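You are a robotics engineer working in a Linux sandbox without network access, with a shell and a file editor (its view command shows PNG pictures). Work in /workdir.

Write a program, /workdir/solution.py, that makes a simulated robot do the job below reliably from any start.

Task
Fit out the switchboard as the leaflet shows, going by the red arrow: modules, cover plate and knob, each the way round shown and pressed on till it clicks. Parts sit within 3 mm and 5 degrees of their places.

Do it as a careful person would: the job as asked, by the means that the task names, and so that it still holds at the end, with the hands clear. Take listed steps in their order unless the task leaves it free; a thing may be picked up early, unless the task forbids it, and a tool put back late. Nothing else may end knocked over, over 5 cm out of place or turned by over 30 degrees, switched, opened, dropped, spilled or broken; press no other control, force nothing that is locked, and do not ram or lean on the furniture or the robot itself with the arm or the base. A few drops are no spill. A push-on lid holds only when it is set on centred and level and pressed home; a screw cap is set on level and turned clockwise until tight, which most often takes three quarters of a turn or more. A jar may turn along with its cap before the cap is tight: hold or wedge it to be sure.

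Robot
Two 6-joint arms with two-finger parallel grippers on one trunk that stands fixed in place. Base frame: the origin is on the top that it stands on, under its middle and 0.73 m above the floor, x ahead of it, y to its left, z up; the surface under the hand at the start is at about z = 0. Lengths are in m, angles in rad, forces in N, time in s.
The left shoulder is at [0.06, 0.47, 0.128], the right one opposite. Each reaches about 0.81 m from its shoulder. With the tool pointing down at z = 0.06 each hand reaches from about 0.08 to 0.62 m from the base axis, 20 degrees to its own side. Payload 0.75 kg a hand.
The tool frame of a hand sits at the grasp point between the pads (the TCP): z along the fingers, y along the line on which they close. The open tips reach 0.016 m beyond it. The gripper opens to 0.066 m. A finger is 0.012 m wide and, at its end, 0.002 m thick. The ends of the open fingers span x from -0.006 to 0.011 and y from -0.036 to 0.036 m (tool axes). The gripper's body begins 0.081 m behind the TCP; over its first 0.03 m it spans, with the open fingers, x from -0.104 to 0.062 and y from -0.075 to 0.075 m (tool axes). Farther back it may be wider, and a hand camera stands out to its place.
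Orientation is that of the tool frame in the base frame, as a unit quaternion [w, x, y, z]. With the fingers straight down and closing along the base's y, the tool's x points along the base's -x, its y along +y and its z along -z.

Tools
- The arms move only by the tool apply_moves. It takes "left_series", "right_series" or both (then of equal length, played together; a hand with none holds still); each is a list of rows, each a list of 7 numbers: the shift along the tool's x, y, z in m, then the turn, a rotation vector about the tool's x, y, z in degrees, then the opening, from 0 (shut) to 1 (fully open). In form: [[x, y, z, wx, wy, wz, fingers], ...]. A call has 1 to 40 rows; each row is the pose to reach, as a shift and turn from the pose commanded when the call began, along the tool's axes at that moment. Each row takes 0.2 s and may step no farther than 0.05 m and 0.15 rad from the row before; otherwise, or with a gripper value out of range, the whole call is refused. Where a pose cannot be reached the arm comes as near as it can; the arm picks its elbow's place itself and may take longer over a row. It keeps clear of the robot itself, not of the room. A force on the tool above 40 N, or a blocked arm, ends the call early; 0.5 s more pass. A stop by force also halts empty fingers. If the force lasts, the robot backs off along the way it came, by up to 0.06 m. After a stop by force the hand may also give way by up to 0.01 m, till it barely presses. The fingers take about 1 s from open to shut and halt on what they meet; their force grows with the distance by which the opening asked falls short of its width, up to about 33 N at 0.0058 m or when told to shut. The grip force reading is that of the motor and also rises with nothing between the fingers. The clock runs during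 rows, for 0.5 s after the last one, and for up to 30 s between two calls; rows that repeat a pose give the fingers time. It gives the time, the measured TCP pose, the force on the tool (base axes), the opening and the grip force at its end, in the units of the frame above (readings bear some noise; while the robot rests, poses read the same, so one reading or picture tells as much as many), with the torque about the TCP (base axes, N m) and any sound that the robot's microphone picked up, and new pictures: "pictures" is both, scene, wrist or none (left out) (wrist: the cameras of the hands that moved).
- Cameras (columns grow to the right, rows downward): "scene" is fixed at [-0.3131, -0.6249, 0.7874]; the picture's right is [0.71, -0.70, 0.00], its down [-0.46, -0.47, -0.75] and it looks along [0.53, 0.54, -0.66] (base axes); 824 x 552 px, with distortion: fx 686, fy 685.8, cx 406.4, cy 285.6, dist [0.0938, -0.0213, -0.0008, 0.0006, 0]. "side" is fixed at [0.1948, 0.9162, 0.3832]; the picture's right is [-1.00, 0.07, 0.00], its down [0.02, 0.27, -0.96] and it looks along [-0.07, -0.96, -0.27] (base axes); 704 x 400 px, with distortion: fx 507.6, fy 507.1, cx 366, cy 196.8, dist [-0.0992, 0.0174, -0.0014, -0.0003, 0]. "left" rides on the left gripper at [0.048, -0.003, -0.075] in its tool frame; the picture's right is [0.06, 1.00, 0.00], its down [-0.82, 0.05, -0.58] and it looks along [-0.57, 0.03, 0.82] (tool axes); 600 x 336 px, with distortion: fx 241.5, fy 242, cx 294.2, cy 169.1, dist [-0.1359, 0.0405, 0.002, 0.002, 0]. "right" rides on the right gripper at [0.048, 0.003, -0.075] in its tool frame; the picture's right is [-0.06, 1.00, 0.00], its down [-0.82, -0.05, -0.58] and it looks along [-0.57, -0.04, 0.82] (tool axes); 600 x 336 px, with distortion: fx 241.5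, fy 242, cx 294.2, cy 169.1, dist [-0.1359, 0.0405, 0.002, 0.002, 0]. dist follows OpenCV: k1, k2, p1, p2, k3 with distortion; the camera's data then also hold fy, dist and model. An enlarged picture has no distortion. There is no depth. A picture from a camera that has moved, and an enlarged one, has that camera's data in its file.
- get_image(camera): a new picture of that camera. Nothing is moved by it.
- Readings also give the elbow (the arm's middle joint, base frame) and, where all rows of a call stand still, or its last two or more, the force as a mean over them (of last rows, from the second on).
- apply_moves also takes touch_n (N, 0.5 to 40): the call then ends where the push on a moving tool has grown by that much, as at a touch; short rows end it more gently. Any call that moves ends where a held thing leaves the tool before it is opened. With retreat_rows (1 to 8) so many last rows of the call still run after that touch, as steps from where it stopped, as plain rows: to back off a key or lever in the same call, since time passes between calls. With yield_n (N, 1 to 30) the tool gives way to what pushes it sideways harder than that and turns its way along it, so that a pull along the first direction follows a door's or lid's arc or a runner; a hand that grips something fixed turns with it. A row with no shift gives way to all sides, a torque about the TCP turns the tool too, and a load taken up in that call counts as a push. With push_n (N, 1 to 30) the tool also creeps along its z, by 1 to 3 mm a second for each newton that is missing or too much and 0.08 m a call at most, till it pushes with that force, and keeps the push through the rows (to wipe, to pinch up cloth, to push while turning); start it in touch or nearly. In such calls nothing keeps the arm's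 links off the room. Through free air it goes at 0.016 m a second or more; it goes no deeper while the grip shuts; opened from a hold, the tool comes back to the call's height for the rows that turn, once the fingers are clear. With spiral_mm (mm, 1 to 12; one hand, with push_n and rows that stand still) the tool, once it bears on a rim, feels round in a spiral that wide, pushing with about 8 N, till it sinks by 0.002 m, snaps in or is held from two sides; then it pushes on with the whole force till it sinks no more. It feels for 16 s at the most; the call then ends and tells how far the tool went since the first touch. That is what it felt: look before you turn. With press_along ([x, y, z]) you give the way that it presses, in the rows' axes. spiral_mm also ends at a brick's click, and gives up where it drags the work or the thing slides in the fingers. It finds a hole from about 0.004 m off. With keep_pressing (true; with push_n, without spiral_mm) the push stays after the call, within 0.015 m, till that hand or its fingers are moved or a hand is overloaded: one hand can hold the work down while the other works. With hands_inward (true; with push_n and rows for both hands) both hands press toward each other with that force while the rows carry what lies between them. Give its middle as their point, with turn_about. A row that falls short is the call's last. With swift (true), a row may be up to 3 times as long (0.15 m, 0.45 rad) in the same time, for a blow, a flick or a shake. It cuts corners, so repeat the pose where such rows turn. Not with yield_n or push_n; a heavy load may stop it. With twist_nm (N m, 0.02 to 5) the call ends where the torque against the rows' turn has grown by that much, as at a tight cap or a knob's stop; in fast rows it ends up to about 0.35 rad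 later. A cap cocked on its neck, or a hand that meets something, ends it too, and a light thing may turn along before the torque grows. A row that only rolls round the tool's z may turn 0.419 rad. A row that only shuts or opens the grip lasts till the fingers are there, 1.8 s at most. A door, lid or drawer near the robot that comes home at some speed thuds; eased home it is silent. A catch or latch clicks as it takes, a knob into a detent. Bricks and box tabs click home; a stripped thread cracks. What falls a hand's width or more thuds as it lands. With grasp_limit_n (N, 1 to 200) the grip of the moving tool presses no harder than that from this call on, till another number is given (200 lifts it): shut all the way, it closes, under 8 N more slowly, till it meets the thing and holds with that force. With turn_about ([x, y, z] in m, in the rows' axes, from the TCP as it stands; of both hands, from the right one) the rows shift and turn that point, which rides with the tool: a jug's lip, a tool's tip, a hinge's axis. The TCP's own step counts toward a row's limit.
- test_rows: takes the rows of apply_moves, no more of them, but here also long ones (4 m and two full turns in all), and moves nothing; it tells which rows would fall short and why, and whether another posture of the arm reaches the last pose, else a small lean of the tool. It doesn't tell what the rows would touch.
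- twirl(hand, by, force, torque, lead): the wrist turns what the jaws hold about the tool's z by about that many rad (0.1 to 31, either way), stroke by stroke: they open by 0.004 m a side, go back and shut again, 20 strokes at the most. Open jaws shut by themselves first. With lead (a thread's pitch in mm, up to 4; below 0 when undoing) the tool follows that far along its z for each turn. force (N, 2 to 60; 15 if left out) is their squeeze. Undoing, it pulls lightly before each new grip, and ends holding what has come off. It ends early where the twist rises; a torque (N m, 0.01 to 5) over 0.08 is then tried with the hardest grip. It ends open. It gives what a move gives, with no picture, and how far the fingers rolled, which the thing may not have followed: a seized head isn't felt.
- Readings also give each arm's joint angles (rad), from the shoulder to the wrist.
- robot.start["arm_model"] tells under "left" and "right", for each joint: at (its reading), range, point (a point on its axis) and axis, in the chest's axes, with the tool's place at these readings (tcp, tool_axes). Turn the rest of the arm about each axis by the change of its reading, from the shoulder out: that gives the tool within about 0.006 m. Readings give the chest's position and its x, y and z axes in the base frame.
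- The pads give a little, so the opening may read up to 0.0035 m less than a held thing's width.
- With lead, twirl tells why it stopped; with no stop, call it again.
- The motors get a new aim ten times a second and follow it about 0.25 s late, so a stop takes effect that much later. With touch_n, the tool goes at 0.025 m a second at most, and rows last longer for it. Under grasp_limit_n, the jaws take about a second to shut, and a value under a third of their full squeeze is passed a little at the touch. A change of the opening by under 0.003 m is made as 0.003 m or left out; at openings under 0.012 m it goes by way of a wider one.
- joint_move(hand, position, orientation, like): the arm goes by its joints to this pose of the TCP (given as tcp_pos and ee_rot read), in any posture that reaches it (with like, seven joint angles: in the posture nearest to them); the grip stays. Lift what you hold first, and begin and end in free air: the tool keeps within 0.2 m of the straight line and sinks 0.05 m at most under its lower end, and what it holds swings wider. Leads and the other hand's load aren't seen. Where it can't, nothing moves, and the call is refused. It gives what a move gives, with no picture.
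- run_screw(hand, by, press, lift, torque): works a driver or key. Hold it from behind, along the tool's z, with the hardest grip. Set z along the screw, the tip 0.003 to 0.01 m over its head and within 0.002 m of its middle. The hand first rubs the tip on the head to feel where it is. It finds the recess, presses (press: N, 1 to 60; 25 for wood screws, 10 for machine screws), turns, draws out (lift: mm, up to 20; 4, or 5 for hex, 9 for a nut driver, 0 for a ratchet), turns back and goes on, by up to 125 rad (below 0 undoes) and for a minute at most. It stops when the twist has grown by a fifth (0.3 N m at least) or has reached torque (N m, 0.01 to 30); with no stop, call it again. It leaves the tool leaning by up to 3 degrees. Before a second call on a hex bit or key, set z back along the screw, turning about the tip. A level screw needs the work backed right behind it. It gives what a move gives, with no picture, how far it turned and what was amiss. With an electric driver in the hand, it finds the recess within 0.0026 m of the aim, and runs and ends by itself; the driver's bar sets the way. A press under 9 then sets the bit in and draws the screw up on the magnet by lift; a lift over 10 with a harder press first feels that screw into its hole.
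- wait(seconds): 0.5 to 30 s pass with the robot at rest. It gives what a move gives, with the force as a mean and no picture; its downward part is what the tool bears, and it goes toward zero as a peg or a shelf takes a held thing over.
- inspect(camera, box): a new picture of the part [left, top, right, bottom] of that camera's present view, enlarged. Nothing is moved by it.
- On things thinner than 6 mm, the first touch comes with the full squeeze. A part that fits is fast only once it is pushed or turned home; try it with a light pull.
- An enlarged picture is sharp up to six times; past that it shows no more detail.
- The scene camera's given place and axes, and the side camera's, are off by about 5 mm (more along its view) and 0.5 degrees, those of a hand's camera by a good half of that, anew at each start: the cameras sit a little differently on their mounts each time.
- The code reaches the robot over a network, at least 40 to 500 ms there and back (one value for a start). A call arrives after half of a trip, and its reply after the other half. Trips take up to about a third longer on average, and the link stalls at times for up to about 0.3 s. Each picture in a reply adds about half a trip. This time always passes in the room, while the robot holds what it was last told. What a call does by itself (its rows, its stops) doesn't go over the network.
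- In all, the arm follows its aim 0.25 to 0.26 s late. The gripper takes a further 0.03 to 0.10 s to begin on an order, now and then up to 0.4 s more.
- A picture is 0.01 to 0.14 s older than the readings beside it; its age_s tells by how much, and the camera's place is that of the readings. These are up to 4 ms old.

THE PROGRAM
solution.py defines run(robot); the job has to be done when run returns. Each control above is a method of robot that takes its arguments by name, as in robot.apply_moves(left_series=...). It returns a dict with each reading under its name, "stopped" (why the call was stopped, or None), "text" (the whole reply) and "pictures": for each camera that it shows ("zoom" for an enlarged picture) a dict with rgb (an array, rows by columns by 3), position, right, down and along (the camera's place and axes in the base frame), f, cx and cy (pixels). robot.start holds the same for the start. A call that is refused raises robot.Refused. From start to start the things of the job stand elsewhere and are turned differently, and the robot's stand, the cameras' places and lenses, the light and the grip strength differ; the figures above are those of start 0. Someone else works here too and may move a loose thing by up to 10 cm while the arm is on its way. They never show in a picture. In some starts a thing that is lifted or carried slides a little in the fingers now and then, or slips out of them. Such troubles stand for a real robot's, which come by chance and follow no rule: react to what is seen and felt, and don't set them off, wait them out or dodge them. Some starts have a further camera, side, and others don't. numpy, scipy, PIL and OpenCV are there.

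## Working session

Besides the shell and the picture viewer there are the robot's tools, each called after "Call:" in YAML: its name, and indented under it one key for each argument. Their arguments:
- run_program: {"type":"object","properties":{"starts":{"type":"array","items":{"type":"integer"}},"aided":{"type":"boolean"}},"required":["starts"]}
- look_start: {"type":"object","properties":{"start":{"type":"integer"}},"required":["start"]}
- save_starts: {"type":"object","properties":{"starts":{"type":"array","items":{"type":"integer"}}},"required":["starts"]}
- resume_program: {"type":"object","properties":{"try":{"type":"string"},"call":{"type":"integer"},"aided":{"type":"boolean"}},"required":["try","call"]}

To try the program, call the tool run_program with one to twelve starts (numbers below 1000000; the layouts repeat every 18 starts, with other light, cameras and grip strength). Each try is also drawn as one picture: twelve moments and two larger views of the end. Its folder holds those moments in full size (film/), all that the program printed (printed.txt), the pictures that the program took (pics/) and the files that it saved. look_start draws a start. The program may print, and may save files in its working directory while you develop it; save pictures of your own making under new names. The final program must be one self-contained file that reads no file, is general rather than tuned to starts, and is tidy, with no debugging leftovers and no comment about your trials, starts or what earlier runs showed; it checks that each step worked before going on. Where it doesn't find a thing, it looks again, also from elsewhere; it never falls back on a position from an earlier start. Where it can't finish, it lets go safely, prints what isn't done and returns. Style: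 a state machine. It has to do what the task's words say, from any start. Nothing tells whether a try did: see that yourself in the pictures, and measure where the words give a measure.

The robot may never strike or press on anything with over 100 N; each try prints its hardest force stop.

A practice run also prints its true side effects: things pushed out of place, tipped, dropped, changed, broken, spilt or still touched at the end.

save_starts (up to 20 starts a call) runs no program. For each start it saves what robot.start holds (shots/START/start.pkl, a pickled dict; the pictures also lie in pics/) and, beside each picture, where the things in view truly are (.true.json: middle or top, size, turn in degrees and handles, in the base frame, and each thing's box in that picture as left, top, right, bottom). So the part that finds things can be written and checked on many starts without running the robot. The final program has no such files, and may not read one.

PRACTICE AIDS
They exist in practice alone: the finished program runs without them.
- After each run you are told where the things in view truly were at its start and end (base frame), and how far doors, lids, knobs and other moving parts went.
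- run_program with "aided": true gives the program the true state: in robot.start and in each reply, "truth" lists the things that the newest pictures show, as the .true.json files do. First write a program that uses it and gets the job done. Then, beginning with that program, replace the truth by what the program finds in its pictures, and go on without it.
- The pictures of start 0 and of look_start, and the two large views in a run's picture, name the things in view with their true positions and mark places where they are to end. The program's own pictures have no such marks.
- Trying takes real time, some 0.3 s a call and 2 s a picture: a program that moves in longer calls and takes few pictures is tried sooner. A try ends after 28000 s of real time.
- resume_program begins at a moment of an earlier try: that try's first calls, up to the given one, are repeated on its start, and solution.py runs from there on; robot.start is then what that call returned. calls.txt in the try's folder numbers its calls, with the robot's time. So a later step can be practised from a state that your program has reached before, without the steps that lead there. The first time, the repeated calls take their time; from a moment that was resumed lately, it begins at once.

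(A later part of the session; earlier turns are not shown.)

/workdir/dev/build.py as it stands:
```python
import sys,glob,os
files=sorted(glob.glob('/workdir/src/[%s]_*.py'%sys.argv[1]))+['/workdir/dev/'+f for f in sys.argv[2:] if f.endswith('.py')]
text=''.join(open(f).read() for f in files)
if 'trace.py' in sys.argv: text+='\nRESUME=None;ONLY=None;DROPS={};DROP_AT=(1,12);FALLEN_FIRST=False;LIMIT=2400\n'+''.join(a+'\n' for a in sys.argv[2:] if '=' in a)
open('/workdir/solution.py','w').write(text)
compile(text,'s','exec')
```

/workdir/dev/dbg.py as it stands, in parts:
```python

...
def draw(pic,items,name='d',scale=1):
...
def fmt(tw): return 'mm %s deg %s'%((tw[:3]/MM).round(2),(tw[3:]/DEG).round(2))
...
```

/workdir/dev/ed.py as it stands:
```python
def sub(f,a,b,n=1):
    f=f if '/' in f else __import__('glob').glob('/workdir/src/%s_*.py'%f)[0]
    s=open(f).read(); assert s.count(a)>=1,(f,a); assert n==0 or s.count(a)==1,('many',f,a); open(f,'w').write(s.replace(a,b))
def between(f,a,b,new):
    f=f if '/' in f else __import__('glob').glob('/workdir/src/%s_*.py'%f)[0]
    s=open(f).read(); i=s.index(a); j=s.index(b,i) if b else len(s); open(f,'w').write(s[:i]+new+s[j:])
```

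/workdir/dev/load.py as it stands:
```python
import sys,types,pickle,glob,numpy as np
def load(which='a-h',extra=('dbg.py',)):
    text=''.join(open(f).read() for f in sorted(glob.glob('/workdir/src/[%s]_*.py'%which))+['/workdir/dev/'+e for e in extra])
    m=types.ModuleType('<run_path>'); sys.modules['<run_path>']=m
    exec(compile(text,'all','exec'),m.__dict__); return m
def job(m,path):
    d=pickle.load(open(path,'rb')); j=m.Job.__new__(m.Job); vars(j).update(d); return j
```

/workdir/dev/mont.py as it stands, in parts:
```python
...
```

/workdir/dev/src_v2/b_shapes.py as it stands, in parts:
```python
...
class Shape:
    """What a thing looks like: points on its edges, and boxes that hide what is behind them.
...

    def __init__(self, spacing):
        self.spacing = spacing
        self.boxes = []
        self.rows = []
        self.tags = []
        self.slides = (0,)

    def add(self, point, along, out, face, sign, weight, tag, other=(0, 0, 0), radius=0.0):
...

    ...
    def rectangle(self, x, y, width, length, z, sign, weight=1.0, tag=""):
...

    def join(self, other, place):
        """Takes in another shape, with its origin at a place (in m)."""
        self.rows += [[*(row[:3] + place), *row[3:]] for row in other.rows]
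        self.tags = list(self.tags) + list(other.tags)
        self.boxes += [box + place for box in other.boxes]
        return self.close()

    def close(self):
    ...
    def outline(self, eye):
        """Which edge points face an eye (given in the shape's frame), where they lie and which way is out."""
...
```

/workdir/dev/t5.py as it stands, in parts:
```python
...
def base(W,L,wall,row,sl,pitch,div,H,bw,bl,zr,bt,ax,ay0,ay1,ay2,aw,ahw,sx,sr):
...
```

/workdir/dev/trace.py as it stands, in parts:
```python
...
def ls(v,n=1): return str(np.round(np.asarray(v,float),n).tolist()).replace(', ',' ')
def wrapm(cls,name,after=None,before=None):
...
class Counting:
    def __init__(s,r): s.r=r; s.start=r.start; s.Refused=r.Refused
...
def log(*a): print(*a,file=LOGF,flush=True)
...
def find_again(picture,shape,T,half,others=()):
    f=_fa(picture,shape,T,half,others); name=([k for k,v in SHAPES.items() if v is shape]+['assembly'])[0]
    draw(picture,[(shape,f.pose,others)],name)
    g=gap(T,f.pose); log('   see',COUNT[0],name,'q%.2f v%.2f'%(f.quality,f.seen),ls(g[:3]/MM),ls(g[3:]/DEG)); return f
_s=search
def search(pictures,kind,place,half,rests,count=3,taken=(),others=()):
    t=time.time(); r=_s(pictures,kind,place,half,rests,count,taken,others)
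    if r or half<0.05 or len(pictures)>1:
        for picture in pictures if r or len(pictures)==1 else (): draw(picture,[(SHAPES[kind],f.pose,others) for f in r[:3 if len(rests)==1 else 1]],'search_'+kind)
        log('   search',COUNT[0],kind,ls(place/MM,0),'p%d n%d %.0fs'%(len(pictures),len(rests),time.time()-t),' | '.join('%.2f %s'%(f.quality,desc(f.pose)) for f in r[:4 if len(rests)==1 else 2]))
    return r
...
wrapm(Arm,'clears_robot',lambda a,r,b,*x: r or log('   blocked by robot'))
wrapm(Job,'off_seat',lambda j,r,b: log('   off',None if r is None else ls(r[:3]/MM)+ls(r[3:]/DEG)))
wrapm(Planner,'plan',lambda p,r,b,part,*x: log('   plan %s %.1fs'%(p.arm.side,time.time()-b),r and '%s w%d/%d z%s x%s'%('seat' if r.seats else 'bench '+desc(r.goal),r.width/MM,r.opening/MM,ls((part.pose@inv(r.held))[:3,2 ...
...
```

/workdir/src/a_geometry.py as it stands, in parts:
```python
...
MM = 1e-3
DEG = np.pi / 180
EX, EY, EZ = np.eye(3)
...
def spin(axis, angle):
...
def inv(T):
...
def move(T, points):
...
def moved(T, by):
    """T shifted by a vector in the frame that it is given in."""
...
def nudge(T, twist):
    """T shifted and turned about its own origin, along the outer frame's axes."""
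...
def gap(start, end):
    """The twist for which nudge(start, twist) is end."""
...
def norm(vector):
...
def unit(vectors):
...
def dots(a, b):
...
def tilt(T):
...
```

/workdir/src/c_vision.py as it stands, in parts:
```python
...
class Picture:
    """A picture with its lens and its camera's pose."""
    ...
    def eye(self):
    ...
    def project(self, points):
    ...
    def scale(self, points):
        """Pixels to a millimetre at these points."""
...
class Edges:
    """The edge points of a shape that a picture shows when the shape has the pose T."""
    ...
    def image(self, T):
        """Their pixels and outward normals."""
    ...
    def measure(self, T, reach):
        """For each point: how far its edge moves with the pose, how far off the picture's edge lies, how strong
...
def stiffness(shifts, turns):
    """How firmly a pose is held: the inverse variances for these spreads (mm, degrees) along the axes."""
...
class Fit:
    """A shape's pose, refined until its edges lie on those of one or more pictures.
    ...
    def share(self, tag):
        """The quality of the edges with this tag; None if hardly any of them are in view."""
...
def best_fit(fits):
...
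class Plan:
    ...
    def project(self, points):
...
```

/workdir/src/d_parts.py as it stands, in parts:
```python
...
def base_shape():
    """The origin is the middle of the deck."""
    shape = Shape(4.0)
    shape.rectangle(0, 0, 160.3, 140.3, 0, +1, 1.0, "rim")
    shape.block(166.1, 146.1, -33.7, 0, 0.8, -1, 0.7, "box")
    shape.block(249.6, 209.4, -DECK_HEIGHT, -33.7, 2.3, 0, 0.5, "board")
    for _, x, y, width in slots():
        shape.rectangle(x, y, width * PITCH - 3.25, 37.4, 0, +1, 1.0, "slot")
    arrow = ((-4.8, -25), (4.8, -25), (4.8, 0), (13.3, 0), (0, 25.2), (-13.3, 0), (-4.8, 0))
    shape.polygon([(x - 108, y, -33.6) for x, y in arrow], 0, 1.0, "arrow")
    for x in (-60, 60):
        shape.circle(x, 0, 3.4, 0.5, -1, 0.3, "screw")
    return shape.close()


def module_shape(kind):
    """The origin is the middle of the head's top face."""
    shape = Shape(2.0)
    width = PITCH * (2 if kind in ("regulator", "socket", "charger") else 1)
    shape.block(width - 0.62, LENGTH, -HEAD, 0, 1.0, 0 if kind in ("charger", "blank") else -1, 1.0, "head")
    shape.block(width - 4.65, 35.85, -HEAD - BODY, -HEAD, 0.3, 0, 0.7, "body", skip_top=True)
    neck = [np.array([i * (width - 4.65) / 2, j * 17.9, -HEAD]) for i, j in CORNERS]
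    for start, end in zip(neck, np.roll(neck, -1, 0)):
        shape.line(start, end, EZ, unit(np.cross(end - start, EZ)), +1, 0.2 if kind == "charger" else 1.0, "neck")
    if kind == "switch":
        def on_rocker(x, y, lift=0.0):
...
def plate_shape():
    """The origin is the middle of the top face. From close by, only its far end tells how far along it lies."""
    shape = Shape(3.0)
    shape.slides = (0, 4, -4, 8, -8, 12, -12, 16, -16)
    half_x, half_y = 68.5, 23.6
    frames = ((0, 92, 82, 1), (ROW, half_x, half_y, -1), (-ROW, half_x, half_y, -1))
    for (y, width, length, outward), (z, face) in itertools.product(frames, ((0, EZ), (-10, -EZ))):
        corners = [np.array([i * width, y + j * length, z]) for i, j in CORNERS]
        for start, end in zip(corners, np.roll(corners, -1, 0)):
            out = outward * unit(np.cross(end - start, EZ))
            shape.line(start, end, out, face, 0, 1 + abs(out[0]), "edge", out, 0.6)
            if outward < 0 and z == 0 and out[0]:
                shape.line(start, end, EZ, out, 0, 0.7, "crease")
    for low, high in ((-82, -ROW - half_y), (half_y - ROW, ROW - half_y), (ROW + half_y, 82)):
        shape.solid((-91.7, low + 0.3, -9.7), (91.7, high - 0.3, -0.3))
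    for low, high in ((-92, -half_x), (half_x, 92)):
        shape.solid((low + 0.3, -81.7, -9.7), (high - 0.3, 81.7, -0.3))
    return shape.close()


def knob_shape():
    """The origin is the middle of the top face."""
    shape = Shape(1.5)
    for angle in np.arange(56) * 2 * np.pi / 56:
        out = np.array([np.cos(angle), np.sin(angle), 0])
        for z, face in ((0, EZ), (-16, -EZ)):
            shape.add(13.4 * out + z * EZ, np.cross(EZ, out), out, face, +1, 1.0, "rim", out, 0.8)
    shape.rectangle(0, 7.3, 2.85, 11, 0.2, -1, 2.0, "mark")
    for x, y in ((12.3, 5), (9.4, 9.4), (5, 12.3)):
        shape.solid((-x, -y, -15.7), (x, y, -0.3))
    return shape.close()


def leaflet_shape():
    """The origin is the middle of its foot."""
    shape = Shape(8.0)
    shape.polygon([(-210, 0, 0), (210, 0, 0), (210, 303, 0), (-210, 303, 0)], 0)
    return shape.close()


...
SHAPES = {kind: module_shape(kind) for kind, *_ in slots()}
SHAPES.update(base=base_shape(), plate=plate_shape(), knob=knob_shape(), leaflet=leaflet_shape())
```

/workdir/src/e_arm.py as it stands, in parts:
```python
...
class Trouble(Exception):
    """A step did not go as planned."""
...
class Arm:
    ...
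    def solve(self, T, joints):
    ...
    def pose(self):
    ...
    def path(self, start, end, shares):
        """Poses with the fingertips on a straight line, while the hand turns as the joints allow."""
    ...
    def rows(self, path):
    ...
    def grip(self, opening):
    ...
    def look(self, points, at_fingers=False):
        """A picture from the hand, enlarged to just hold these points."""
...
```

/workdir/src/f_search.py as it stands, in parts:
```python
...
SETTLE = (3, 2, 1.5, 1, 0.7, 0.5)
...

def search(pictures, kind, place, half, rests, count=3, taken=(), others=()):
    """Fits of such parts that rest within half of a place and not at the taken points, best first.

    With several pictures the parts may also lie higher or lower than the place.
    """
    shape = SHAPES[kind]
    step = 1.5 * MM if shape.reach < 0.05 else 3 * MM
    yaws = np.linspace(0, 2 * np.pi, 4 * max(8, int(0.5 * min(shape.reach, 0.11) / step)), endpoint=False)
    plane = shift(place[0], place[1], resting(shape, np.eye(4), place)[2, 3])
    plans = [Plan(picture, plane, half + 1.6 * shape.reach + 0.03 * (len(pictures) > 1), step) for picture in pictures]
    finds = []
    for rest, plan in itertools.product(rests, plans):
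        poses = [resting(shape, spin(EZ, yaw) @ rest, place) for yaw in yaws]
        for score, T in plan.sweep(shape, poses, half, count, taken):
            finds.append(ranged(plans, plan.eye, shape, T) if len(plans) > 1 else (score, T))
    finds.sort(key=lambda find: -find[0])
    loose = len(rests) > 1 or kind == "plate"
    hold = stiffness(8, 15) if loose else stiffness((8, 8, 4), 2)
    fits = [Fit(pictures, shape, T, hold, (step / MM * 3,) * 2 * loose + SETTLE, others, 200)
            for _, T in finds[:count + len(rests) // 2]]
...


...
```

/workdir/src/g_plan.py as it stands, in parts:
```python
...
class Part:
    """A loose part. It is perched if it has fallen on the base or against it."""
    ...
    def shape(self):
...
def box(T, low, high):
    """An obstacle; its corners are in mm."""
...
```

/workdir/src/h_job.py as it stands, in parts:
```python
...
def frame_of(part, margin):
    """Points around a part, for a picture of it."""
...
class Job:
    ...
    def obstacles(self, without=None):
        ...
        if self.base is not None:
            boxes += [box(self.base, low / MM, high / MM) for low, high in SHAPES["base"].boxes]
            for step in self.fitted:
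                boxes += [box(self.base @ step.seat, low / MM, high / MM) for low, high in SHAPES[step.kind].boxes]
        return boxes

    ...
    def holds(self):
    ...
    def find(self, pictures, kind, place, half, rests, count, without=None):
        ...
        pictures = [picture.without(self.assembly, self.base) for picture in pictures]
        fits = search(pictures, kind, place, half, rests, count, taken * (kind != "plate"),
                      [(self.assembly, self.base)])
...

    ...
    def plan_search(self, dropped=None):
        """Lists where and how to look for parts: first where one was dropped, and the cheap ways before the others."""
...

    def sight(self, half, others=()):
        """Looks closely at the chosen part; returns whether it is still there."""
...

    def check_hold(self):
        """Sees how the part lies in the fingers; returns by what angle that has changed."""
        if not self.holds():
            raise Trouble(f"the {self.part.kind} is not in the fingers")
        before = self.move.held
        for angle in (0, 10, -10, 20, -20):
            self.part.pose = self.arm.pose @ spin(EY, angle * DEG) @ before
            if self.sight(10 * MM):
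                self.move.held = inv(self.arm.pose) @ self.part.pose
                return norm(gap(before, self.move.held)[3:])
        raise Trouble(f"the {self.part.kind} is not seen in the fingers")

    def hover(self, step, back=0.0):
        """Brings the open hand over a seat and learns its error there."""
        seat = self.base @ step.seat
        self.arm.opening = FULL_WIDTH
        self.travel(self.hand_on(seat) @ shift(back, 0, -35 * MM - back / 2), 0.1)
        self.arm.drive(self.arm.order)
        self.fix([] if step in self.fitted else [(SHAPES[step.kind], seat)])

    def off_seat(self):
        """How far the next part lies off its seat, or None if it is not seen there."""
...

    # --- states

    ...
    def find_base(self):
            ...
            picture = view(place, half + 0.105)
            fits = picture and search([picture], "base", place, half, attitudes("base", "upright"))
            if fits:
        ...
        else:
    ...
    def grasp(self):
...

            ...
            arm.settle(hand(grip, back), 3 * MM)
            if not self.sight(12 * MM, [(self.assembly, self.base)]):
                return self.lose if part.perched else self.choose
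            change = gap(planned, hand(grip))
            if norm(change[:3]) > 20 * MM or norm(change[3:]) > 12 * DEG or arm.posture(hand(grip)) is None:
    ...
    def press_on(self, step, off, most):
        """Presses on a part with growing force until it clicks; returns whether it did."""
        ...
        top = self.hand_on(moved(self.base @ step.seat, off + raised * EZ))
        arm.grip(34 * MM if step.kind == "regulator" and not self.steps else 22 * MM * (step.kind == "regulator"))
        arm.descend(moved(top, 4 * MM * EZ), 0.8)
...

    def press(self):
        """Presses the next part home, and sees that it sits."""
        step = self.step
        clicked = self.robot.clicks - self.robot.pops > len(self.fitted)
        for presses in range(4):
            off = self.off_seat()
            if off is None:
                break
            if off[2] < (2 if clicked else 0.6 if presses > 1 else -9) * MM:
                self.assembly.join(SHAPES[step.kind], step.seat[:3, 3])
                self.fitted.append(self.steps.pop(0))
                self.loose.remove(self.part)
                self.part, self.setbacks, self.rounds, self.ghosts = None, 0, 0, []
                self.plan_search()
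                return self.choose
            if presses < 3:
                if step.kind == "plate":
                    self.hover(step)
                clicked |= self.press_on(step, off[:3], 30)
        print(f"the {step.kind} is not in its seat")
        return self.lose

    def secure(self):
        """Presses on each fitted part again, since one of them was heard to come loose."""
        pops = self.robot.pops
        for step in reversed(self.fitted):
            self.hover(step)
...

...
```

```bash
cd /workdir/dev; cat > e5.py <<'EOF'
from ed import *
sub('d','''            shape.add(13.4 * out + z * EZ, np.cross(EZ, out), out, face, +1, 1.0, "rim", out, 0.8)
''','''            shape.add(13.4 * out + z * EZ, np.cross(EZ, out), out, face, +1, 1.0, "rim", out, 0.8)
        shape.add(13.25 * out - 0.45 * EZ, np.cross(EZ, out), out, out, 0, 0.7, "crease")
''')
EOF
python3 e5.py; rm e5.py; cat > t17.py <<'EOF'
from load import *
import json,sys
from PIL import Image
m=load(); globals().update({k:v for k,v in vars(m).items() if not k.startswith('__')})
def pic(run,n):
    f=glob.glob('/workdir/runs/%s/pics/%03d_*.json'%(run,n))[0]; d=json.load(open(f)); d['rgb']=np.array(Image.open(f[:-4]+'png').convert('RGB')); return Picture(d)
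import os; os.chdir('/workdir/pics')
for run in ('019_start13','019_start9'):
    fs=sorted(glob.glob('/workdir/runs/%s/pics/*.png'%run),key=lambda f:int(os.path.basename(f).split('_')[0])); ns=[int(os.path.basename(f).split('_')[0]) for f in fs]
    j=job(m,sorted(glob.glob('/workdir/runs/%s/job*.pkl'%run))[-1]); st=j.steps[0]
    A=base_shape(); A.join(SHAPES['regulator'],j.fitted[0].seat[:3,3]); A.boxes+=[b+j.fitted[1].seat[:3,3] for b in SHAPES['plate'].boxes]
    for a,b in ((ns[-4],ns[-3]),(ns[-2],ns[-1])):
        pa,pb=pic(run,a),pic(run,b)
        B=nudge(j.base,-j.arm.error*[1,1,1,0,0,0]); 
        B=inv(j.arm.pose@inv(j.arm.read_pose))@j.base
        for name,AA in (('old',j.assembly),('new',A)):
            f=find_again(pa,AA,B,0.03,[(SHAPES['knob'],B@st.seat)]); f=find_again(pa,AA,f.pose,0.0,[(SHAPES['knob'],f.pose@st.seat)]); seat=f.pose@st.seat
            r=Fit([pb],SHAPES['regulator'],f.pose@j.fitted[0].seat,stiffness(2,2),SETTLE,[(SHAPES['knob'],seat)])
            print(run,name,'q%.2f'%f.quality,'reg q%.2f'%r.quality,fmt(gap(np.eye(4),inv(f.pose@j.fitted[0].seat)@r.pose)))
            for hold in (stiffness((1.5,1.5,4),2),stiffness((1.5,1.5,4),(1,1,10))):
                k=Fit([pb],SHAPES['knob'],seat,hold,SETTLE+(0.4,0.3)); print('    q%.2f'%k.quality,{t:round(k.share(t) or -1,2) for t in ('rim','crease','mark')},fmt(gap(np.eye(4),inv(seat)@k.pose)))
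        draw(pb,[(SHAPES['knob'],k.pose),(SHAPES['regulator'],r.pose,[(SHAPES['knob'],seat)])],'k')
EOF
rm -f /workdir/pics/d0*; python3 t17.py; cd ..; python3 dev/mont.py 2 900 pics/d00[1-4]_k.jpg
```

```text
019_start13 old q0.63 reg q0.77 mm [-0.1  -0.07  0.24] deg [0.3  0.14 0.75]
    q0.80 {'rim': 0.96, 'crease': 0.14, 'mark': 0.71} mm [-0.04 -0.06  0.87] deg [-0.15 -0.08 -1.5 ]
    q0.82 {'rim': 0.97, 'crease': 0.04, 'mark': 0.78} mm [-0.13 -0.06  0.78] deg [-0.08 -0.37 -2.26]
019_start13 new q0.71 reg q0.77 mm [ 0.06 -0.09  0.26] deg [0.15 0.54 0.76]
    q0.80 {'rim': 0.97, 'crease': 0.07, 'mark': 0.73} mm [ 0.19 -0.03  0.8 ] deg [-0.27  0.14 -1.7 ]
    q0.82 {'rim': 0.96, 'crease': 0.02, 'mark': 0.81} mm [ 0.07 -0.04  0.66] deg [-0.2  -0.27 -2.56]
019_start13 old q0.62 reg q0.78 mm [-0.04 -0.06  0.3 ] deg [0.16 0.01 0.73]
    q0.80 {'rim': 0.97, 'crease': 0.11, 'mark': 0.7} mm [ 0.08 -0.04 -0.3 ] deg [-0.11 -0.17 -1.32]
    q0.81 {'rim': 0.97, 'crease': 0.05, 'mark': 0.76} mm [ 0.01 -0.05 -0.38] deg [-0.06 -0.35 -2.01]
019_start13 new q0.70 reg q0.78 mm [ 0.16 -0.08  0.33] deg [0.04 0.44 0.72]
    q0.80 {'rim': 0.98, 'crease': 0.05, 'mark': 0.72} mm [ 0.34 -0.02 -0.36] deg [-0.26  0.08 -1.49]
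    q0.82 {'rim': 0.97, 'crease': 0.01, 'mark': 0.79} mm [ 0.24 -0.03 -0.48] deg [-0.18 -0.23 -2.32]
019_start9 old q0.60 reg q0.74 mm [-0.56  0.24  0.76] deg [ 0.63 -0.52  1.17]
    q0.86 {'rim': 0.98, 'crease': 0.18, 'mark': 0.86} mm [-0.77  0.54  0.79] deg [ 0.   -2.04  0.31]
    q0.80 {'rim': 0.98, 'crease': 0.18, 'mark': 0.69} mm [-0.27  0.48  1.43] deg [ 0.17 -0.35  2.09]
019_start9 new q0.75 reg q0.74 mm [ 0.08 -0.03  0.48] deg [0.17 0.05 0.53]
    q0.86 {'rim': 0.98, 'crease': 0.3, 'mark': 0.86} mm [-0.02  0.44  0.36] deg [-0.53 -1.68 -0.35]
    q0.81 {'rim': 0.99, 'crease': 0.01, 'mark': 0.76} mm [0.4  0.36 0.89] deg [-0.18 -0.3   0.84]
019_start9 old q0.58 reg q0.74 mm [-0.49  0.24  0.47] deg [ 0.39 -0.45  1.18]
    q0.88 {'rim': 0.96, 'crease': 0.46, 'mark': 0.89} mm [-0.97  0.31 -0.85] deg [-0.16 -2.4   0.1 ]
    q0.77 {'rim': 0.93, 'crease': 0.15, 'mark': 0.71} mm [-0.36  0.26 -0.1 ] deg [ 0.03 -0.33  2.33]
019_start9 new q0.72 reg q0.74 mm [ 0.07 -0.13  0.46] deg [0.11 0.02 0.58]
    q0.88 {'rim': 0.96, 'crease': 0.5, 'mark': 0.89} mm [-0.31  0.02 -0.93] deg [-0.47 -1.97 -0.4 ]
    q0.79 {'rim': 0.93, 'crease': 0.02, 'mark': 0.77} mm [ 0.19 -0.04 -0.31] deg [-0.2  -0.29  1.28]
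```

View /workdir/pics/v.png

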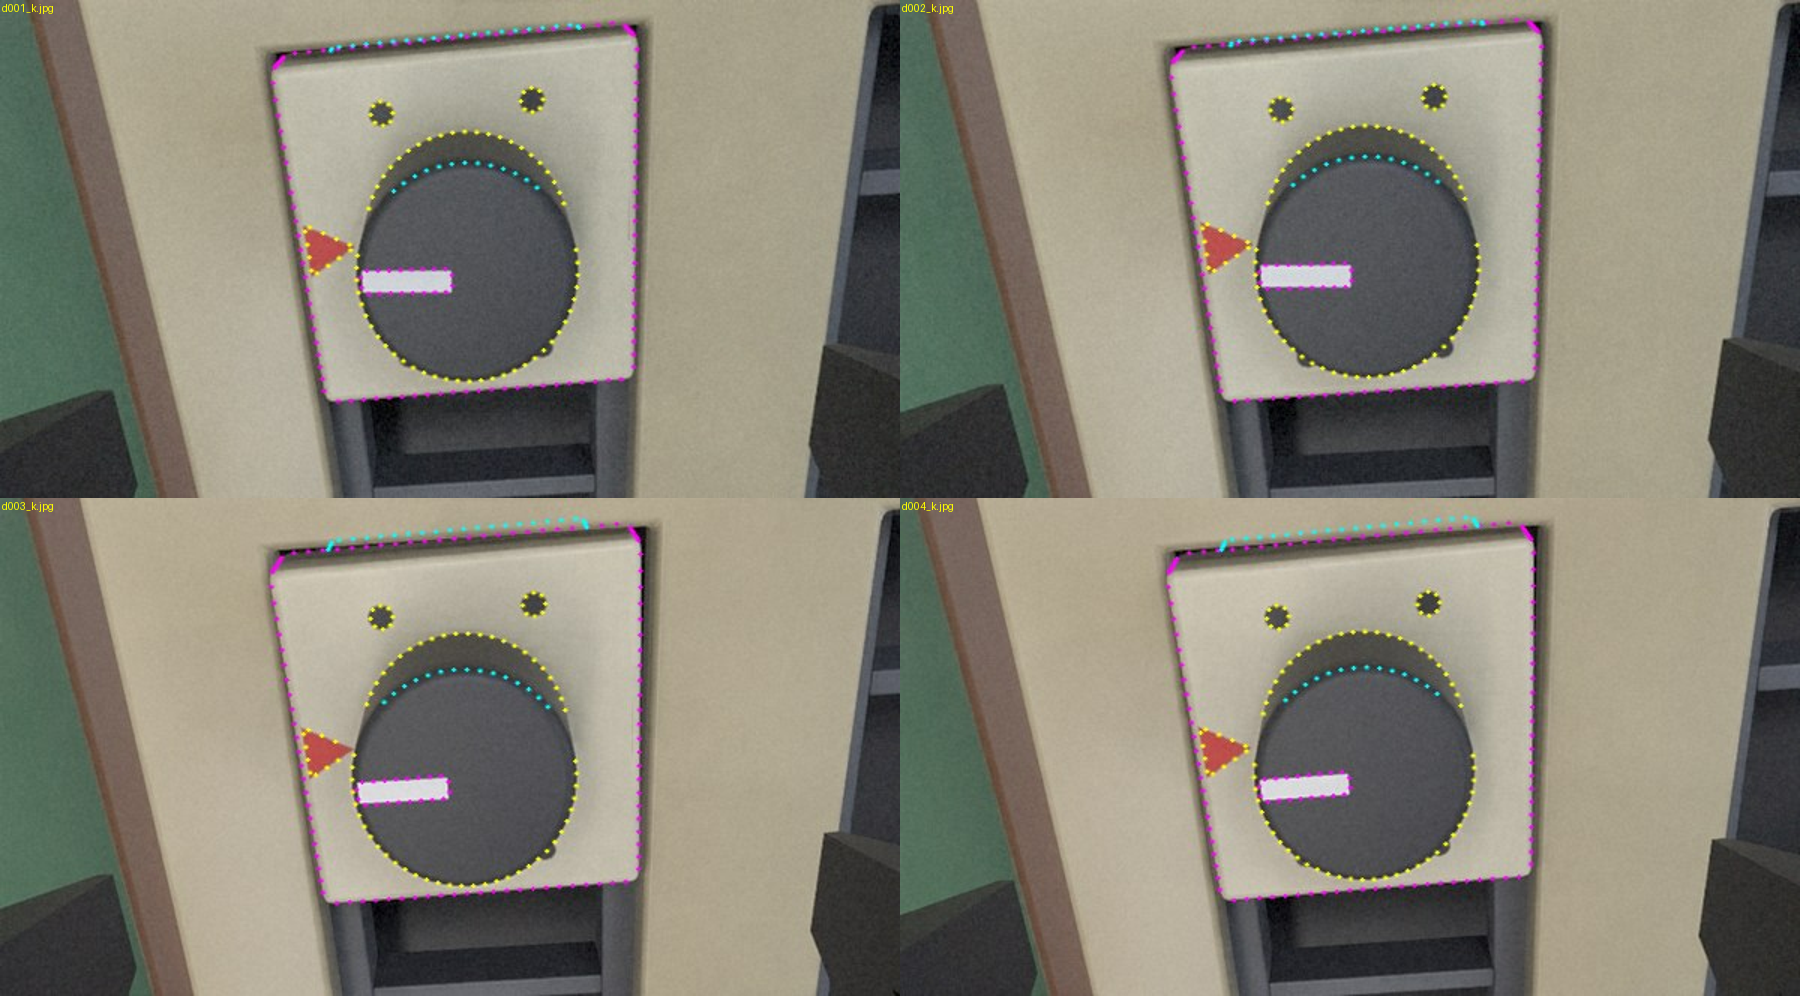

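```bash
cd /workdir/dev; cat > t18.py <<'EOF'
from load import *
import json,sys,os
from PIL import Image
from scipy.optimize import minimize
m=load(); globals().update({k:v for k,v in vars(m).items() if not k.startswith('__')})
def pic(f):
    d=json.load(open(f[:-3]+'json')); d['rgb']=np.array(Image.open(f).convert('RGB')); return Picture(d)
os.chdir('/workdir/pics')
P0=dict(R=13.4,H=16.,r=0.8,rb=0.8,mz=0.2,my=7.3,mw=2.85,ml=11.,cr=13.25,cz=-0.9)
def knob(R,H,r,rb,mz,my,mw,ml,cr,cz):
    shape=Shape(1.0)
    for angle in np.arange(56)*2*np.pi/56:
        out=np.array([np.cos(angle),np.sin(angle),0])
        for z,face,rr in((0,EZ,r),(-H,-EZ,rb)): shape.add(R*out+z*EZ,np.cross(EZ,out),out,face,+1,1.0,"rim",out,rr)
        shape.add(cr*out+cz*EZ,np.cross(EZ,out),out,out,0,0.7,"crease")
    shape.rectangle(0,my,mw,ml,mz,-1,2.0,"mark")
    return shape.close()
data=[]
for run in glob.glob('/workdir/runs/01[579]_start*'):
    fs=sorted(glob.glob(run+'/pics/*zoom.png'),key=lambda f:int(os.path.basename(f).split('_')[0]))[-26:]
    for f in fs:
        p=pic(f)
        if p.size[0]>700 or p.focal[0]<450: continue
        c=np.r_[(p.size/2-p.centre)/p.focal,1]; ray=p.pose[:3,:3]@c
        best=None
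        for dist in (0.095,0.115,0.135):
            mid=p.eye+unit(ray)*dist
            fits=search([p],'knob',mid-0.008*EZ,0.012,[np.eye(4)],1)
            if fits and (best is None or fits[0].quality>best.quality): best=fits[0]
        if best is not None and best.quality>0.7 and best.seen>0.9:
            k=Fit([p],SHAPES['knob'],best.pose,stiffness(6,4),SETTLE)
            if k.share('rim')>0.85: data.append((p,k.pose)); print(f[14:],'%.2f'%k.quality,round(tilt(k.pose)/DEG,1),round(np.degrees(np.arccos(unit(p.eye-k.pose[:3,3])@k.pose[:3,2]))))
for p,T in data: p.smooth=None
pickle.dump(data,open('/workdir/dev/knobs.pkl','wb'))
EOF
time python3 t18.py
```

```text
017_start0/pics/199_zoom.png 0.81 2.2 21
017_start0/pics/202_zoom.png 0.80 2.3 25
017_start0/pics/219_zoom.png 0.82 1.4 29
017_start0/pics/249_zoom.png 0.92 2.8 22
017_start0/pics/264_zoom.png 0.92 2.9 22
019_start9/pics/228_zoom.png 0.95 2.0 23
019_start9/pics/230_zoom.png 0.95 1.9 27
019_start9/pics/271_zoom.png 0.92 1.6 23
019_start9/pics/288_zoom.png 0.93 1.5 23
017_start4/pics/252_zoom.png 0.89 4.5 21
017_start4/pics/268_zoom.png 0.90 4.6 22
019_start13/pics/296_zoom.png 0.90 3.1 22
019_start13/pics/299_zoom.png 0.89 3.1 24
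019_start13/pics/305_zoom.png 0.92 2.9 28
019_start13/pics/364_zoom.png 0.92 2.8 21
019_start13/pics/379_zoom.png 0.92 2.8 21
015_start3/pics/772_zoom.png 0.88 4.2 21
015_start3/pics/805_zoom.png 0.94 4.8 21
015_start3/pics/817_zoom.png 0.94 4.8 22
017_start14/pics/213_zoom.png 0.84 3.9 32
017_start14/pics/219_zoom.png 0.87 3.4 32
017_start14/pics/232_zoom.png 0.87 3.3 32
017_start14/pics/238_zoom.png 0.87 3.4 32
017_start14/pics/251_zoom.png 0.86 3.3 32
017_start14/pics/256_zoom.png 0.87 3.4 32
017_start14/pics/269_zoom.png 0.87 3.7 32
017_start14/pics/274_zoom.png 0.87 3.4 32
017_start14/pics/291_zoom.png 0.87 3.5 32
017_start14/pics/297_zoom.png 0.86 3.5 32
017_start14/pics/310_zoom.png 0.87 3.6 32
017_start14/pics/357_zoom.png 0.94 2.2 23
017_start14/pics/373_zoom.png 0.92 2.3 23
real	0m23.424s
user	0m23.314s
sys	0m0.180s
```

```bash
cd /workdir/dev; sed -n '1,/return shape.close()/p' t18.py > t19.py; cat >> t19.py <<'EOF'
data=pickle.load(open('/workdir/dev/knobs.pkl','rb'))
for p,T in data: p.smooth=cv2.GaussianBlur(p.rgb.astype(np.float32),(0,0),0.8)
# joint Gauss-Newton: poses and sizes
names=['r','mz','my','mw','ml','cz','H']; P=dict(P0); poses=[T for p,T in data]
for it in range(6):
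    S=knob(**P); Ss={n:knob(**{**P,n:P[n]+0.01}) for n in names}; A=np.zeros((len(names),)*2); b=np.zeros(len(names)); res={}
    for i,(p,_) in enumerate(data):
        poses[i]=T=Fit([p],S,poses[i],stiffness(6,10),(0.7,0.5,0.4)).pose
        e=Edges(p,S,T); rows,off,st,w=e.measure(T,0.8); uv,n=e.image(T); sc=p.scale(T[:3,3])
        eye=move(inv(T),p.eye); seen,pt,_=S.outline(eye); idx=[np.argmin(np.linalg.norm(pt-l,axis=1)) for l in e.local]
        J=np.stack([dots(p.project(move(T,Ss[k].outline(eye)[1][idx]))-uv,n)/0.01 if len(Ss[k].point)==len(S.point) else np.zeros(len(uv)) for k in names],1)
        W=np.clip((st-0.03)/0.15,0,1)/(1+(off/sc/0.25)**2)**2/sc**2
        H=rows.T*W@rows+1e-3*stiffness(6,10); K=J-rows@np.linalg.solve(H,rows.T*W@J); o=off-rows@np.linalg.solve(H,rows.T*W@off)
        A+=K.T*W@K; b+=K.T*W@o
        for t in ('rim','crease','mark'): res.setdefault(t,[]).extend((off/sc)[(e.tags==t)&(st>0.05)])
    prior=np.array([{'H':50,'r':1}.get(k,0.1) for k in names]); d=np.linalg.solve(A+np.diag(prior),b+prior*np.array([P0[k]-P[k] for k in names]))
    for k,x in zip(names,d): P[k]+=x
    print({k:round(float(P[k]),2) for k in names},{t:(len(v),round(float(np.median(np.abs(v))),3)) for t,v in res.items()})
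print(np.sqrt(np.diag(np.linalg.inv(A+np.diag(prior))))*0.05)
print([round(tilt(T)/DEG,1) for T in poses])
EOF
python3 t19.py
```

```text
{'r': 0.71, 'mz': 0.62, 'my': 7.24, 'mw': 2.7, 'ml': 10.8, 'cz': 1.03, 'H': 16.01} {'rim': (1756, 0.029), 'crease': (518, 0.185), 'mark': (959, 0.062)}
{'r': 0.7, 'mz': 0.75, 'my': 7.24, 'mw': 2.69, 'ml': 10.78, 'cz': 1.7, 'H': 16.01} {'rim': (1756, 0.021), 'crease': (504, 0.128), 'mark': (881, 0.015)}
{'r': 0.74, 'mz': 0.72, 'my': 7.25, 'mw': 2.69, 'ml': 10.79, 'cz': 1.81, 'H': 16.01} {'rim': (1753, 0.019), 'crease': (484, 0.112), 'mark': (887, 0.015)}
{'r': 0.75, 'mz': 0.68, 'my': 7.26, 'mw': 2.69, 'ml': 10.82, 'cz': 1.75, 'H': 16.01} {'rim': (1754, 0.018), 'crease': (479, 0.095), 'mark': (896, 0.016)}
{'r': 0.74, 'mz': 0.69, 'my': 7.26, 'mw': 2.69, 'ml': 10.83, 'cz': 1.75, 'H': 16.01} {'rim': (1753, 0.018), 'crease': (480, 0.095), 'mark': (896, 0.017)}
{'r': 0.74, 'mz': 0.69, 'my': 7.26, 'mw': 2.69, 'ml': 10.83, 'cz': 1.75, 'H': 16.01} {'rim': (1752, 0.018), 'crease': (480, 0.095), 'mark': (896, 0.017)}
[0.03 0.04 0.01 0.   0.01 0.06 0.01]
[1.4, 1.3, 2.4, 1.4, 1.5, 2.2, 2.3, 2.2, 2.1, 3.2, 3.1, 1.2, 1.2, 1.1, 1.1, 1.0, 2.7, 3.2, 3.2, 0.9, 0.8, 0.8, 0.8, 0.8, 1.0, 1.4, 1.1, 1.0, 1.1, 1.4, 1.6, 1.5]
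```

```bash
cd /workdir/dev; cat > e6.py <<'EOF'
from ed import *
sub('d','''        shape.add(13.25 * out - 0.45 * EZ, np.cross(EZ, out), out, out, 0, 0.7, "crease")
''','')
sub('d','shape.rectangle(0, 7.3, 2.85, 11, 0.2, -1, 2.0, "mark")','shape.rectangle(0, 7.26, 2.7, 10.8, 0.65, -1, 2.0, "mark")')
sub('b','''    def __init__(self, spacing):
        self.spacing = spacing
''','''    def __init__(self, kind, spacing):
        self.kind, self.spacing = kind, spacing
''')
sub('b','''    def join(self, other, place):
        """Takes in another shape, with its origin at a place (in m)."""
        self.rows += [[*(row[:3] + place), *row[3:]] for row in other.rows]
        self.tags = list(self.tags) + list(other.tags)
''','''    def join(self, other, place, edges):
        """Takes in another shape, with its origin at a place (in m), with or without its edges."""
        if edges:
            self.rows += [[*(row[:3] + place), *row[3:]] for row in other.rows]
            self.tags = list(self.tags) + list(other.tags)
''')
sub('d','Shape(4.0)','Shape("base", 4.0)'); sub('d','Shape(2.0)','Shape(kind, 2.0)'); sub('d','Shape(3.0)','Shape("plate", 3.0)')
sub('d','''face."""
    shape = Shape(1.5)''','''face."""
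    shape = Shape("knob", 1.5)'''); sub('d','Shape(8.0)','Shape("leaflet", 8.0)'); sub('d','Shape(1.5)','Shape("fingers", 1.5)')
sub('d','SHAPES.update(base=base_shape(), plate','SHAPES.update(plate')
sub('f','''def search(pictures, kind, place,''','''def search(pictures, shape, place,''')
sub('f','''    shape = SHAPES[kind]
    step = 1.5''','''    kind, step = shape.kind, 1.5''')
sub('h','fits = search(pictures, kind, place,','fits = search(pictures, SHAPES[kind], place,')
sub('h','search([picture], "base", place,','search([picture], self.assembly, place,')
sub('h','''            boxes += [box(self.base, low / MM, high / MM) for low, high in SHAPES["base"].boxes]
            for step in self.fitted:
                boxes += [box(self.base @ step.seat, low / MM, high / MM) for low, high in SHAPES[step.kind].boxes]
''','''            boxes += [box(self.base, low / MM, high / MM) for low, high in self.assembly.boxes]
''')
between('h','    def check_hold','    def hover','''    def check_hold(self):
        """Sees how the part lies in the fingers, in which it may slide and swing; returns the angle of its swing."""
        arm, part, before = self.arm, self.part, self.move.held
        if not self.holds():
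            raise Trouble(f"the {part.kind} is not in the fingers")
        part.pose = arm.pose @ before
        picture, fits = arm.look(frame_of(part, 12)), []
        for angle in (0, 8, -8, 16, -16, 26, -26):
            fits.append(find_again(picture, part.shape, arm.pose @ spin(EY, angle * DEG) @ before, 10 * MM))
            if fits[-1].quality > 0.74:
                break
        fit = best_fit(fits)
        if fit.quality < 0.5:
            raise Trouble(f"the {part.kind} is not seen in the fingers")
        part.pose, self.move.held = fit.pose, inv(arm.pose) @ fit.pose
        return norm(gap(before, self.move.held)[3:])

''')
between('h','    def sight(','    def check_hold','')
sub('h','''            if not self.sight(12 * MM, [(self.assembly, self.base)]):
                return self.lose if part.perched else self.choose
''','''            fit = find_again(arm.look(frame_of(part, 12)), part.shape, part.pose, 12 * MM, [(self.assembly, self.base)])
            if fit.quality < 0.5:
                return self.lose if part.perched else self.choose
            part.pose = fit.pose
''')
between('h','    def off_seat','    # --- states','''    def at_seat(self):
        """The pose of the next part if it is seen at its seat, else None."""
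        step, seat = self.step, self.base @ self.step.seat
        self.hover(step, 0.07 * (step.kind == "plate"))
        shape, picture = SHAPES[step.kind], self.arm.look(frame_of(Part(step.kind, seat), 10))
        fit = best_fit(Fit([picture], shape, moved(seat, z * MM * EZ), stiffness((1.5, 1.5, 4), (2, 2, 5)), SETTLE,
                           [(self.assembly, self.base)]) for z in (0, 4, 9))
        mark = fit.share("mark")
        return fit.pose if fit.quality > 0.6 and (mark is None or mark > 0.5) else None

''')
between('h','    def press(self)','    def secure','''    def press(self):
        """Presses the next part home, and sees that it sits. If it lies askew, it is taken up again."""
        step, part = self.step, self.part
        clicked = self.robot.clicks - self.robot.pops > len(self.fitted)
        for presses in range(4):
            seen = self.at_seat()
            if seen is None:
                raise Trouble(f"the {step.kind} is not in its seat")
            off = gap(self.base @ step.seat, seen)
            if norm(off[:2]) > 2.5 * MM or abs(off[5]) > (4.5 if clicked else 3) * DEG:
                break
            if off[2] < (2 if clicked else 0.6 if presses > 1 else -9) * MM:
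                self.assembly.join(part.shape, step.seat[:3, 3], edges=step.kind != "plate")
                self.fitted.append(self.steps.pop(0))
                self.loose.remove(part)
                self.part, self.setbacks, self.rounds, self.ghosts = None, 0, 0, []
                self.plan_search()
                return self.choose
            if presses < 3:
                if step.kind == "plate":
                    self.hover(step)
                clicked |= self.press_on(step, off[:3], 30)
        part.pose, part.perched, self.setbacks = seen, True, self.setbacks + 1
        return self.resume

''')
sub('h','''                raise Trouble(f"the {step.kind} is not in its seat")
''','''                print(f"the {step.kind} is not in its seat")
                return self.lose
''')
sub('h','''arm.grip(34 * MM if step.kind == "regulator" and not self.steps else 22 * MM * (step.kind == "regulator"))''','''arm.grip(31 * MM if step.kind == "regulator" else 0)''')
T='/workdir/dev/trace.py'
sub(T,'''def search(pictures,kind,place,half,rests,count=3,taken=(),others=()):
    t=time.time(); r=_s(pictures,kind,''','''def search(pictures,shape,place,half,rests,count=3,taken=(),others=()):
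    kind=shape.kind; t=time.time(); r=_s(pictures,shape,''')
sub(T,"[(SHAPES[kind],f.pose,others) for f in r","[(shape,f.pose,others) for f in r")
sub(T,"name=([k for k,v in SHAPES.items() if v is shape]+['assembly'])[0]","name=shape.kind")
sub(T,"wrapm(Job,'off_seat',lambda j,r,b: log('   off',None if r is None else ls(r[:3]/MM)+ls(r[3:]/DEG)))","wrapm(Job,'at_seat',lambda j,r,b: log('   off',None if r is None else ls(gap(j.base@j.step.seat,r)/([MM]*3+[DEG]*3))))")
EOF
python3 e6.py; rm e6.py; cd ..; python3 dev/build.py a-h dbg.py trace.py "ONLY=((0,1,2,3),(4,5,6,7),(0,1,4,10))" "DROPS={'*':1}" 'DROP_AT=(1.5,5)' LIMIT=1300
```

```text
(no output)
```

Call:
run_program:
  starts: [0,2,5]
  aided: true

```text
start 0: the program ran to its end; ended at 377 s after 291 calls; force stops 0; side effects: none; picture: runs/023_start0/film.png
truly, at the start (base frame, m): switchboard base middle [0.184, 0.005, 0.032], turned -90.0 degrees; white switch module middle [0.368, 0.194, 0.016], turned 0.0 degrees; white switch module middle [0.314, 0.245, 0.021], turned -90.0 degrees; white switch module middle [0.229, 0.185, 0.021], turned -90.0 degrees; white switch module middle [0.229, 0.245, 0.021], turned -90.0 degrees; red indicator module middle [0.314, 0.305, 0.021], turned -90.0 degrees; grey blank module middle [0.229, 0.305, 0.019], turned -90.0 degrees; white socket module middle [0.139, 0.26, 0.019], turned -90.0 degrees; black charger module middle [0.109, -0.18, 0.019], turned -90.0 degrees; cream regulator module middle [0.139, 0.18, 0.025], turned -90.0 degrees; gold cover plate middle [0.264, -0.245, 0.021], turned -90.0 degrees; black regulator knob middle [0.082, -0.331, 0.012], turned 161.0 degrees
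truly, at the end (base frame, m): switchboard base middle [0.184, 0.005, 0.032], turned -90.0 degrees; white switch module middle [0.369, 0.194, 0.016], turned 0.0 degrees; white switch module middle [0.221, 0.039, 0.059], turned -90.0 degrees; white switch module middle [0.221, 0.062, 0.059], turned -90.0 degrees; white switch module middle [0.371, 0.035, 0.025], turned -76.0 degrees; red indicator module middle [0.314, 0.305, 0.021], turned -90.0 degrees; grey blank module middle [0.229, 0.305, 0.019], turned -90.0 degrees; white socket module middle [0.139, 0.26, 0.019], turned -90.0 degrees; black charger module middle [0.109, -0.18, 0.019], turned -90.0 degrees; cream regulator module middle [0.139, 0.18, 0.025], turned -90.0 degrees; gold cover plate middle [0.264, -0.245, 0.021], turned -90.0 degrees; black regulator knob middle [0.082, -0.331, 0.012], turned 161.0 degrees
real 296 s left 2 {'heard': 3, 'snap': 2, 'thud': 1} ['switch:test drop', 'switch:test drop', 'switch:there is no way to take the switch', 'switch:there is no way to take the switch', 'switch:there is no way to take the switch', 'switch:there is no way to take the switch', 'switch:there is no way to take the switch', 'switch:there is no way to take the switch', 'switch:there is no way to take the switch', 'switch:there is no way to take the switch', 'switch:there is no way to take the switch', 'switch:there is no way to take the switch', 'switch:there is no way to take the switch']

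start 2: the program ran to its end; ended at 586 s after 358 calls; force stops 0; side effects: none; picture: runs/023_start2/film.png
truly, at the start (base frame, m): switchboard base middle [0.184, 0.005, 0.032], turned -90.0 degrees; white switch module middle [0.342, 0.161, 0.015], turned 4.0 degrees; white switch module middle [0.314, 0.245, 0.021], turned -90.0 degrees; white switch module middle [0.229, 0.185, 0.021], turned -90.0 degrees; white switch module middle [0.229, 0.245, 0.021], turned -90.0 degrees; red indicator module middle [0.314, 0.305, 0.021], turned -90.0 degrees; grey blank module middle [0.229, 0.305, 0.019], turned -90.0 degrees; white socket module middle [0.139, 0.26, 0.019], turned -90.0 degrees; black charger module middle [0.0, -0.181, 0.015], turned 160.0 degrees; cream regulator module middle [0.139, 0.18, 0.025], turned -90.0 degrees; gold cover plate middle [0.264, -0.245, 0.021], turned -90.0 degrees; black regulator knob middle [0.107, -0.332, 0.012], turned -21.0 degrees; switchboard leaflet middle [0.483, 0.054, 0.133], turned -91.0 degrees
truly, at the end (base frame, m): switchboard base middle [0.184, 0.005, 0.032], turned -90.0 degrees; white switch module middle [0.342, 0.161, 0.015], turned 4.0 degrees; white switch module middle [0.314, 0.245, 0.021], turned -90.0 degrees; white switch module middle [0.229, 0.185, 0.021], turned -90.0 degrees; white switch module middle [0.229, 0.245, 0.021], turned -90.0 degrees; red indicator module middle [0.147, 0.061, 0.059], turned -90.0 degrees; grey blank module middle [0.229, 0.305, 0.019], turned -90.0 degrees; white socket module middle [0.147, 0.028, 0.057], turned -90.0 degrees; black charger module middle [0.147, -0.018, 0.057], turned -91.0 degrees; cream regulator module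 middle [0.221, -0.04, 0.063], turned -90.0 degrees; gold cover plate middle [0.264, -0.245, 0.021], turned -90.0 degrees; black regulator knob middle [0.107, -0.332, 0.012], turned -21.0 degrees; switchboard leaflet middle [0.483, 0.054, 0.133], turned -91.0 degrees
real 368 s left 0 {'heard': 6, 'snap': 4, 'thud': 2} ['regulator:test drop', 'indicator:test drop', 'socket:test drop', 'charger:test drop']

start 5: the program ran to its end; ended at 542 s after 285 calls; force stops 0; side effects: none; picture: runs/023_start5/film.png
truly, at the start (base frame, m): switchboard base middle [0.184, 0.005, 0.032], turned -90.0 degrees; white switch module middle [0.314, 0.185, 0.021], turned -90.0 degrees; white switch module middle [0.314, 0.245, 0.021], turned -90.0 degrees; white switch module middle [0.229, 0.185, 0.021], turned -90.0 degrees; white switch module middle [0.229, 0.245, 0.021], turned -90.0 degrees; red indicator module middle [0.314, 0.305, 0.021], turned -90.0 degrees; grey blank module middle [0.229, 0.305, 0.019], turned -90.0 degrees; white socket module middle [0.139, 0.26, 0.019], turned -90.0 degrees; black charger module middle [0.109, -0.18, 0.019], turned -90.0 degrees; cream regulator module middle [0.139, 0.18, 0.025], turned -90.0 degrees; gold cover plate middle [0.264, -0.245, 0.021], turned -90.0 degrees; black regulator knob middle [-0.013, -0.278, 0.008], turned 137.0 degrees; switchboard leaflet middle [0.484, 0.0, 0.133], turned -91.0 degrees
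truly, at the end (base frame, m): switchboard base middle [0.184, 0.005, 0.032], turned -90.0 degrees; white switch module middle [0.314, 0.185, 0.021], turned -90.0 degrees; white switch module middle [0.314, 0.245, 0.021], turned -90.0 degrees; white switch module middle [0.229, 0.185, 0.021], turned -90.0 degrees; white switch module middle [0.229, 0.245, 0.021], turned -90.0 degrees; red indicator module middle [0.159, 0.116, 0.043], turned 110.0 degrees; grey blank module middle [0.229, 0.305, 0.019], turned -90.0 degrees; white socket module middle [0.139, 0.26, 0.019], turned -90.0 degrees; black charger module middle [0.109, -0.18, 0.019], turned -90.0 degrees; cream regulator module middle [0.221, -0.04, 0.063], turned -90.0 degrees; gold cover plate middle [0.264, -0.245, 0.021], turned -90.0 degrees; black regulator knob middle [-0.013, -0.278, 0.008], turned 137.0 degrees
real 362 s left 3 {'heard': 1, 'snap': 1} ['regulator:test drop', 'indicator:test drop', 'indicator:there is no way to take the indica', 'indicator:there is no way to take the indica', 'indicator:there is no way to take the indica', 'indicator:there is no way to take the indica', 'indicator:there is no way to take the indica']
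```

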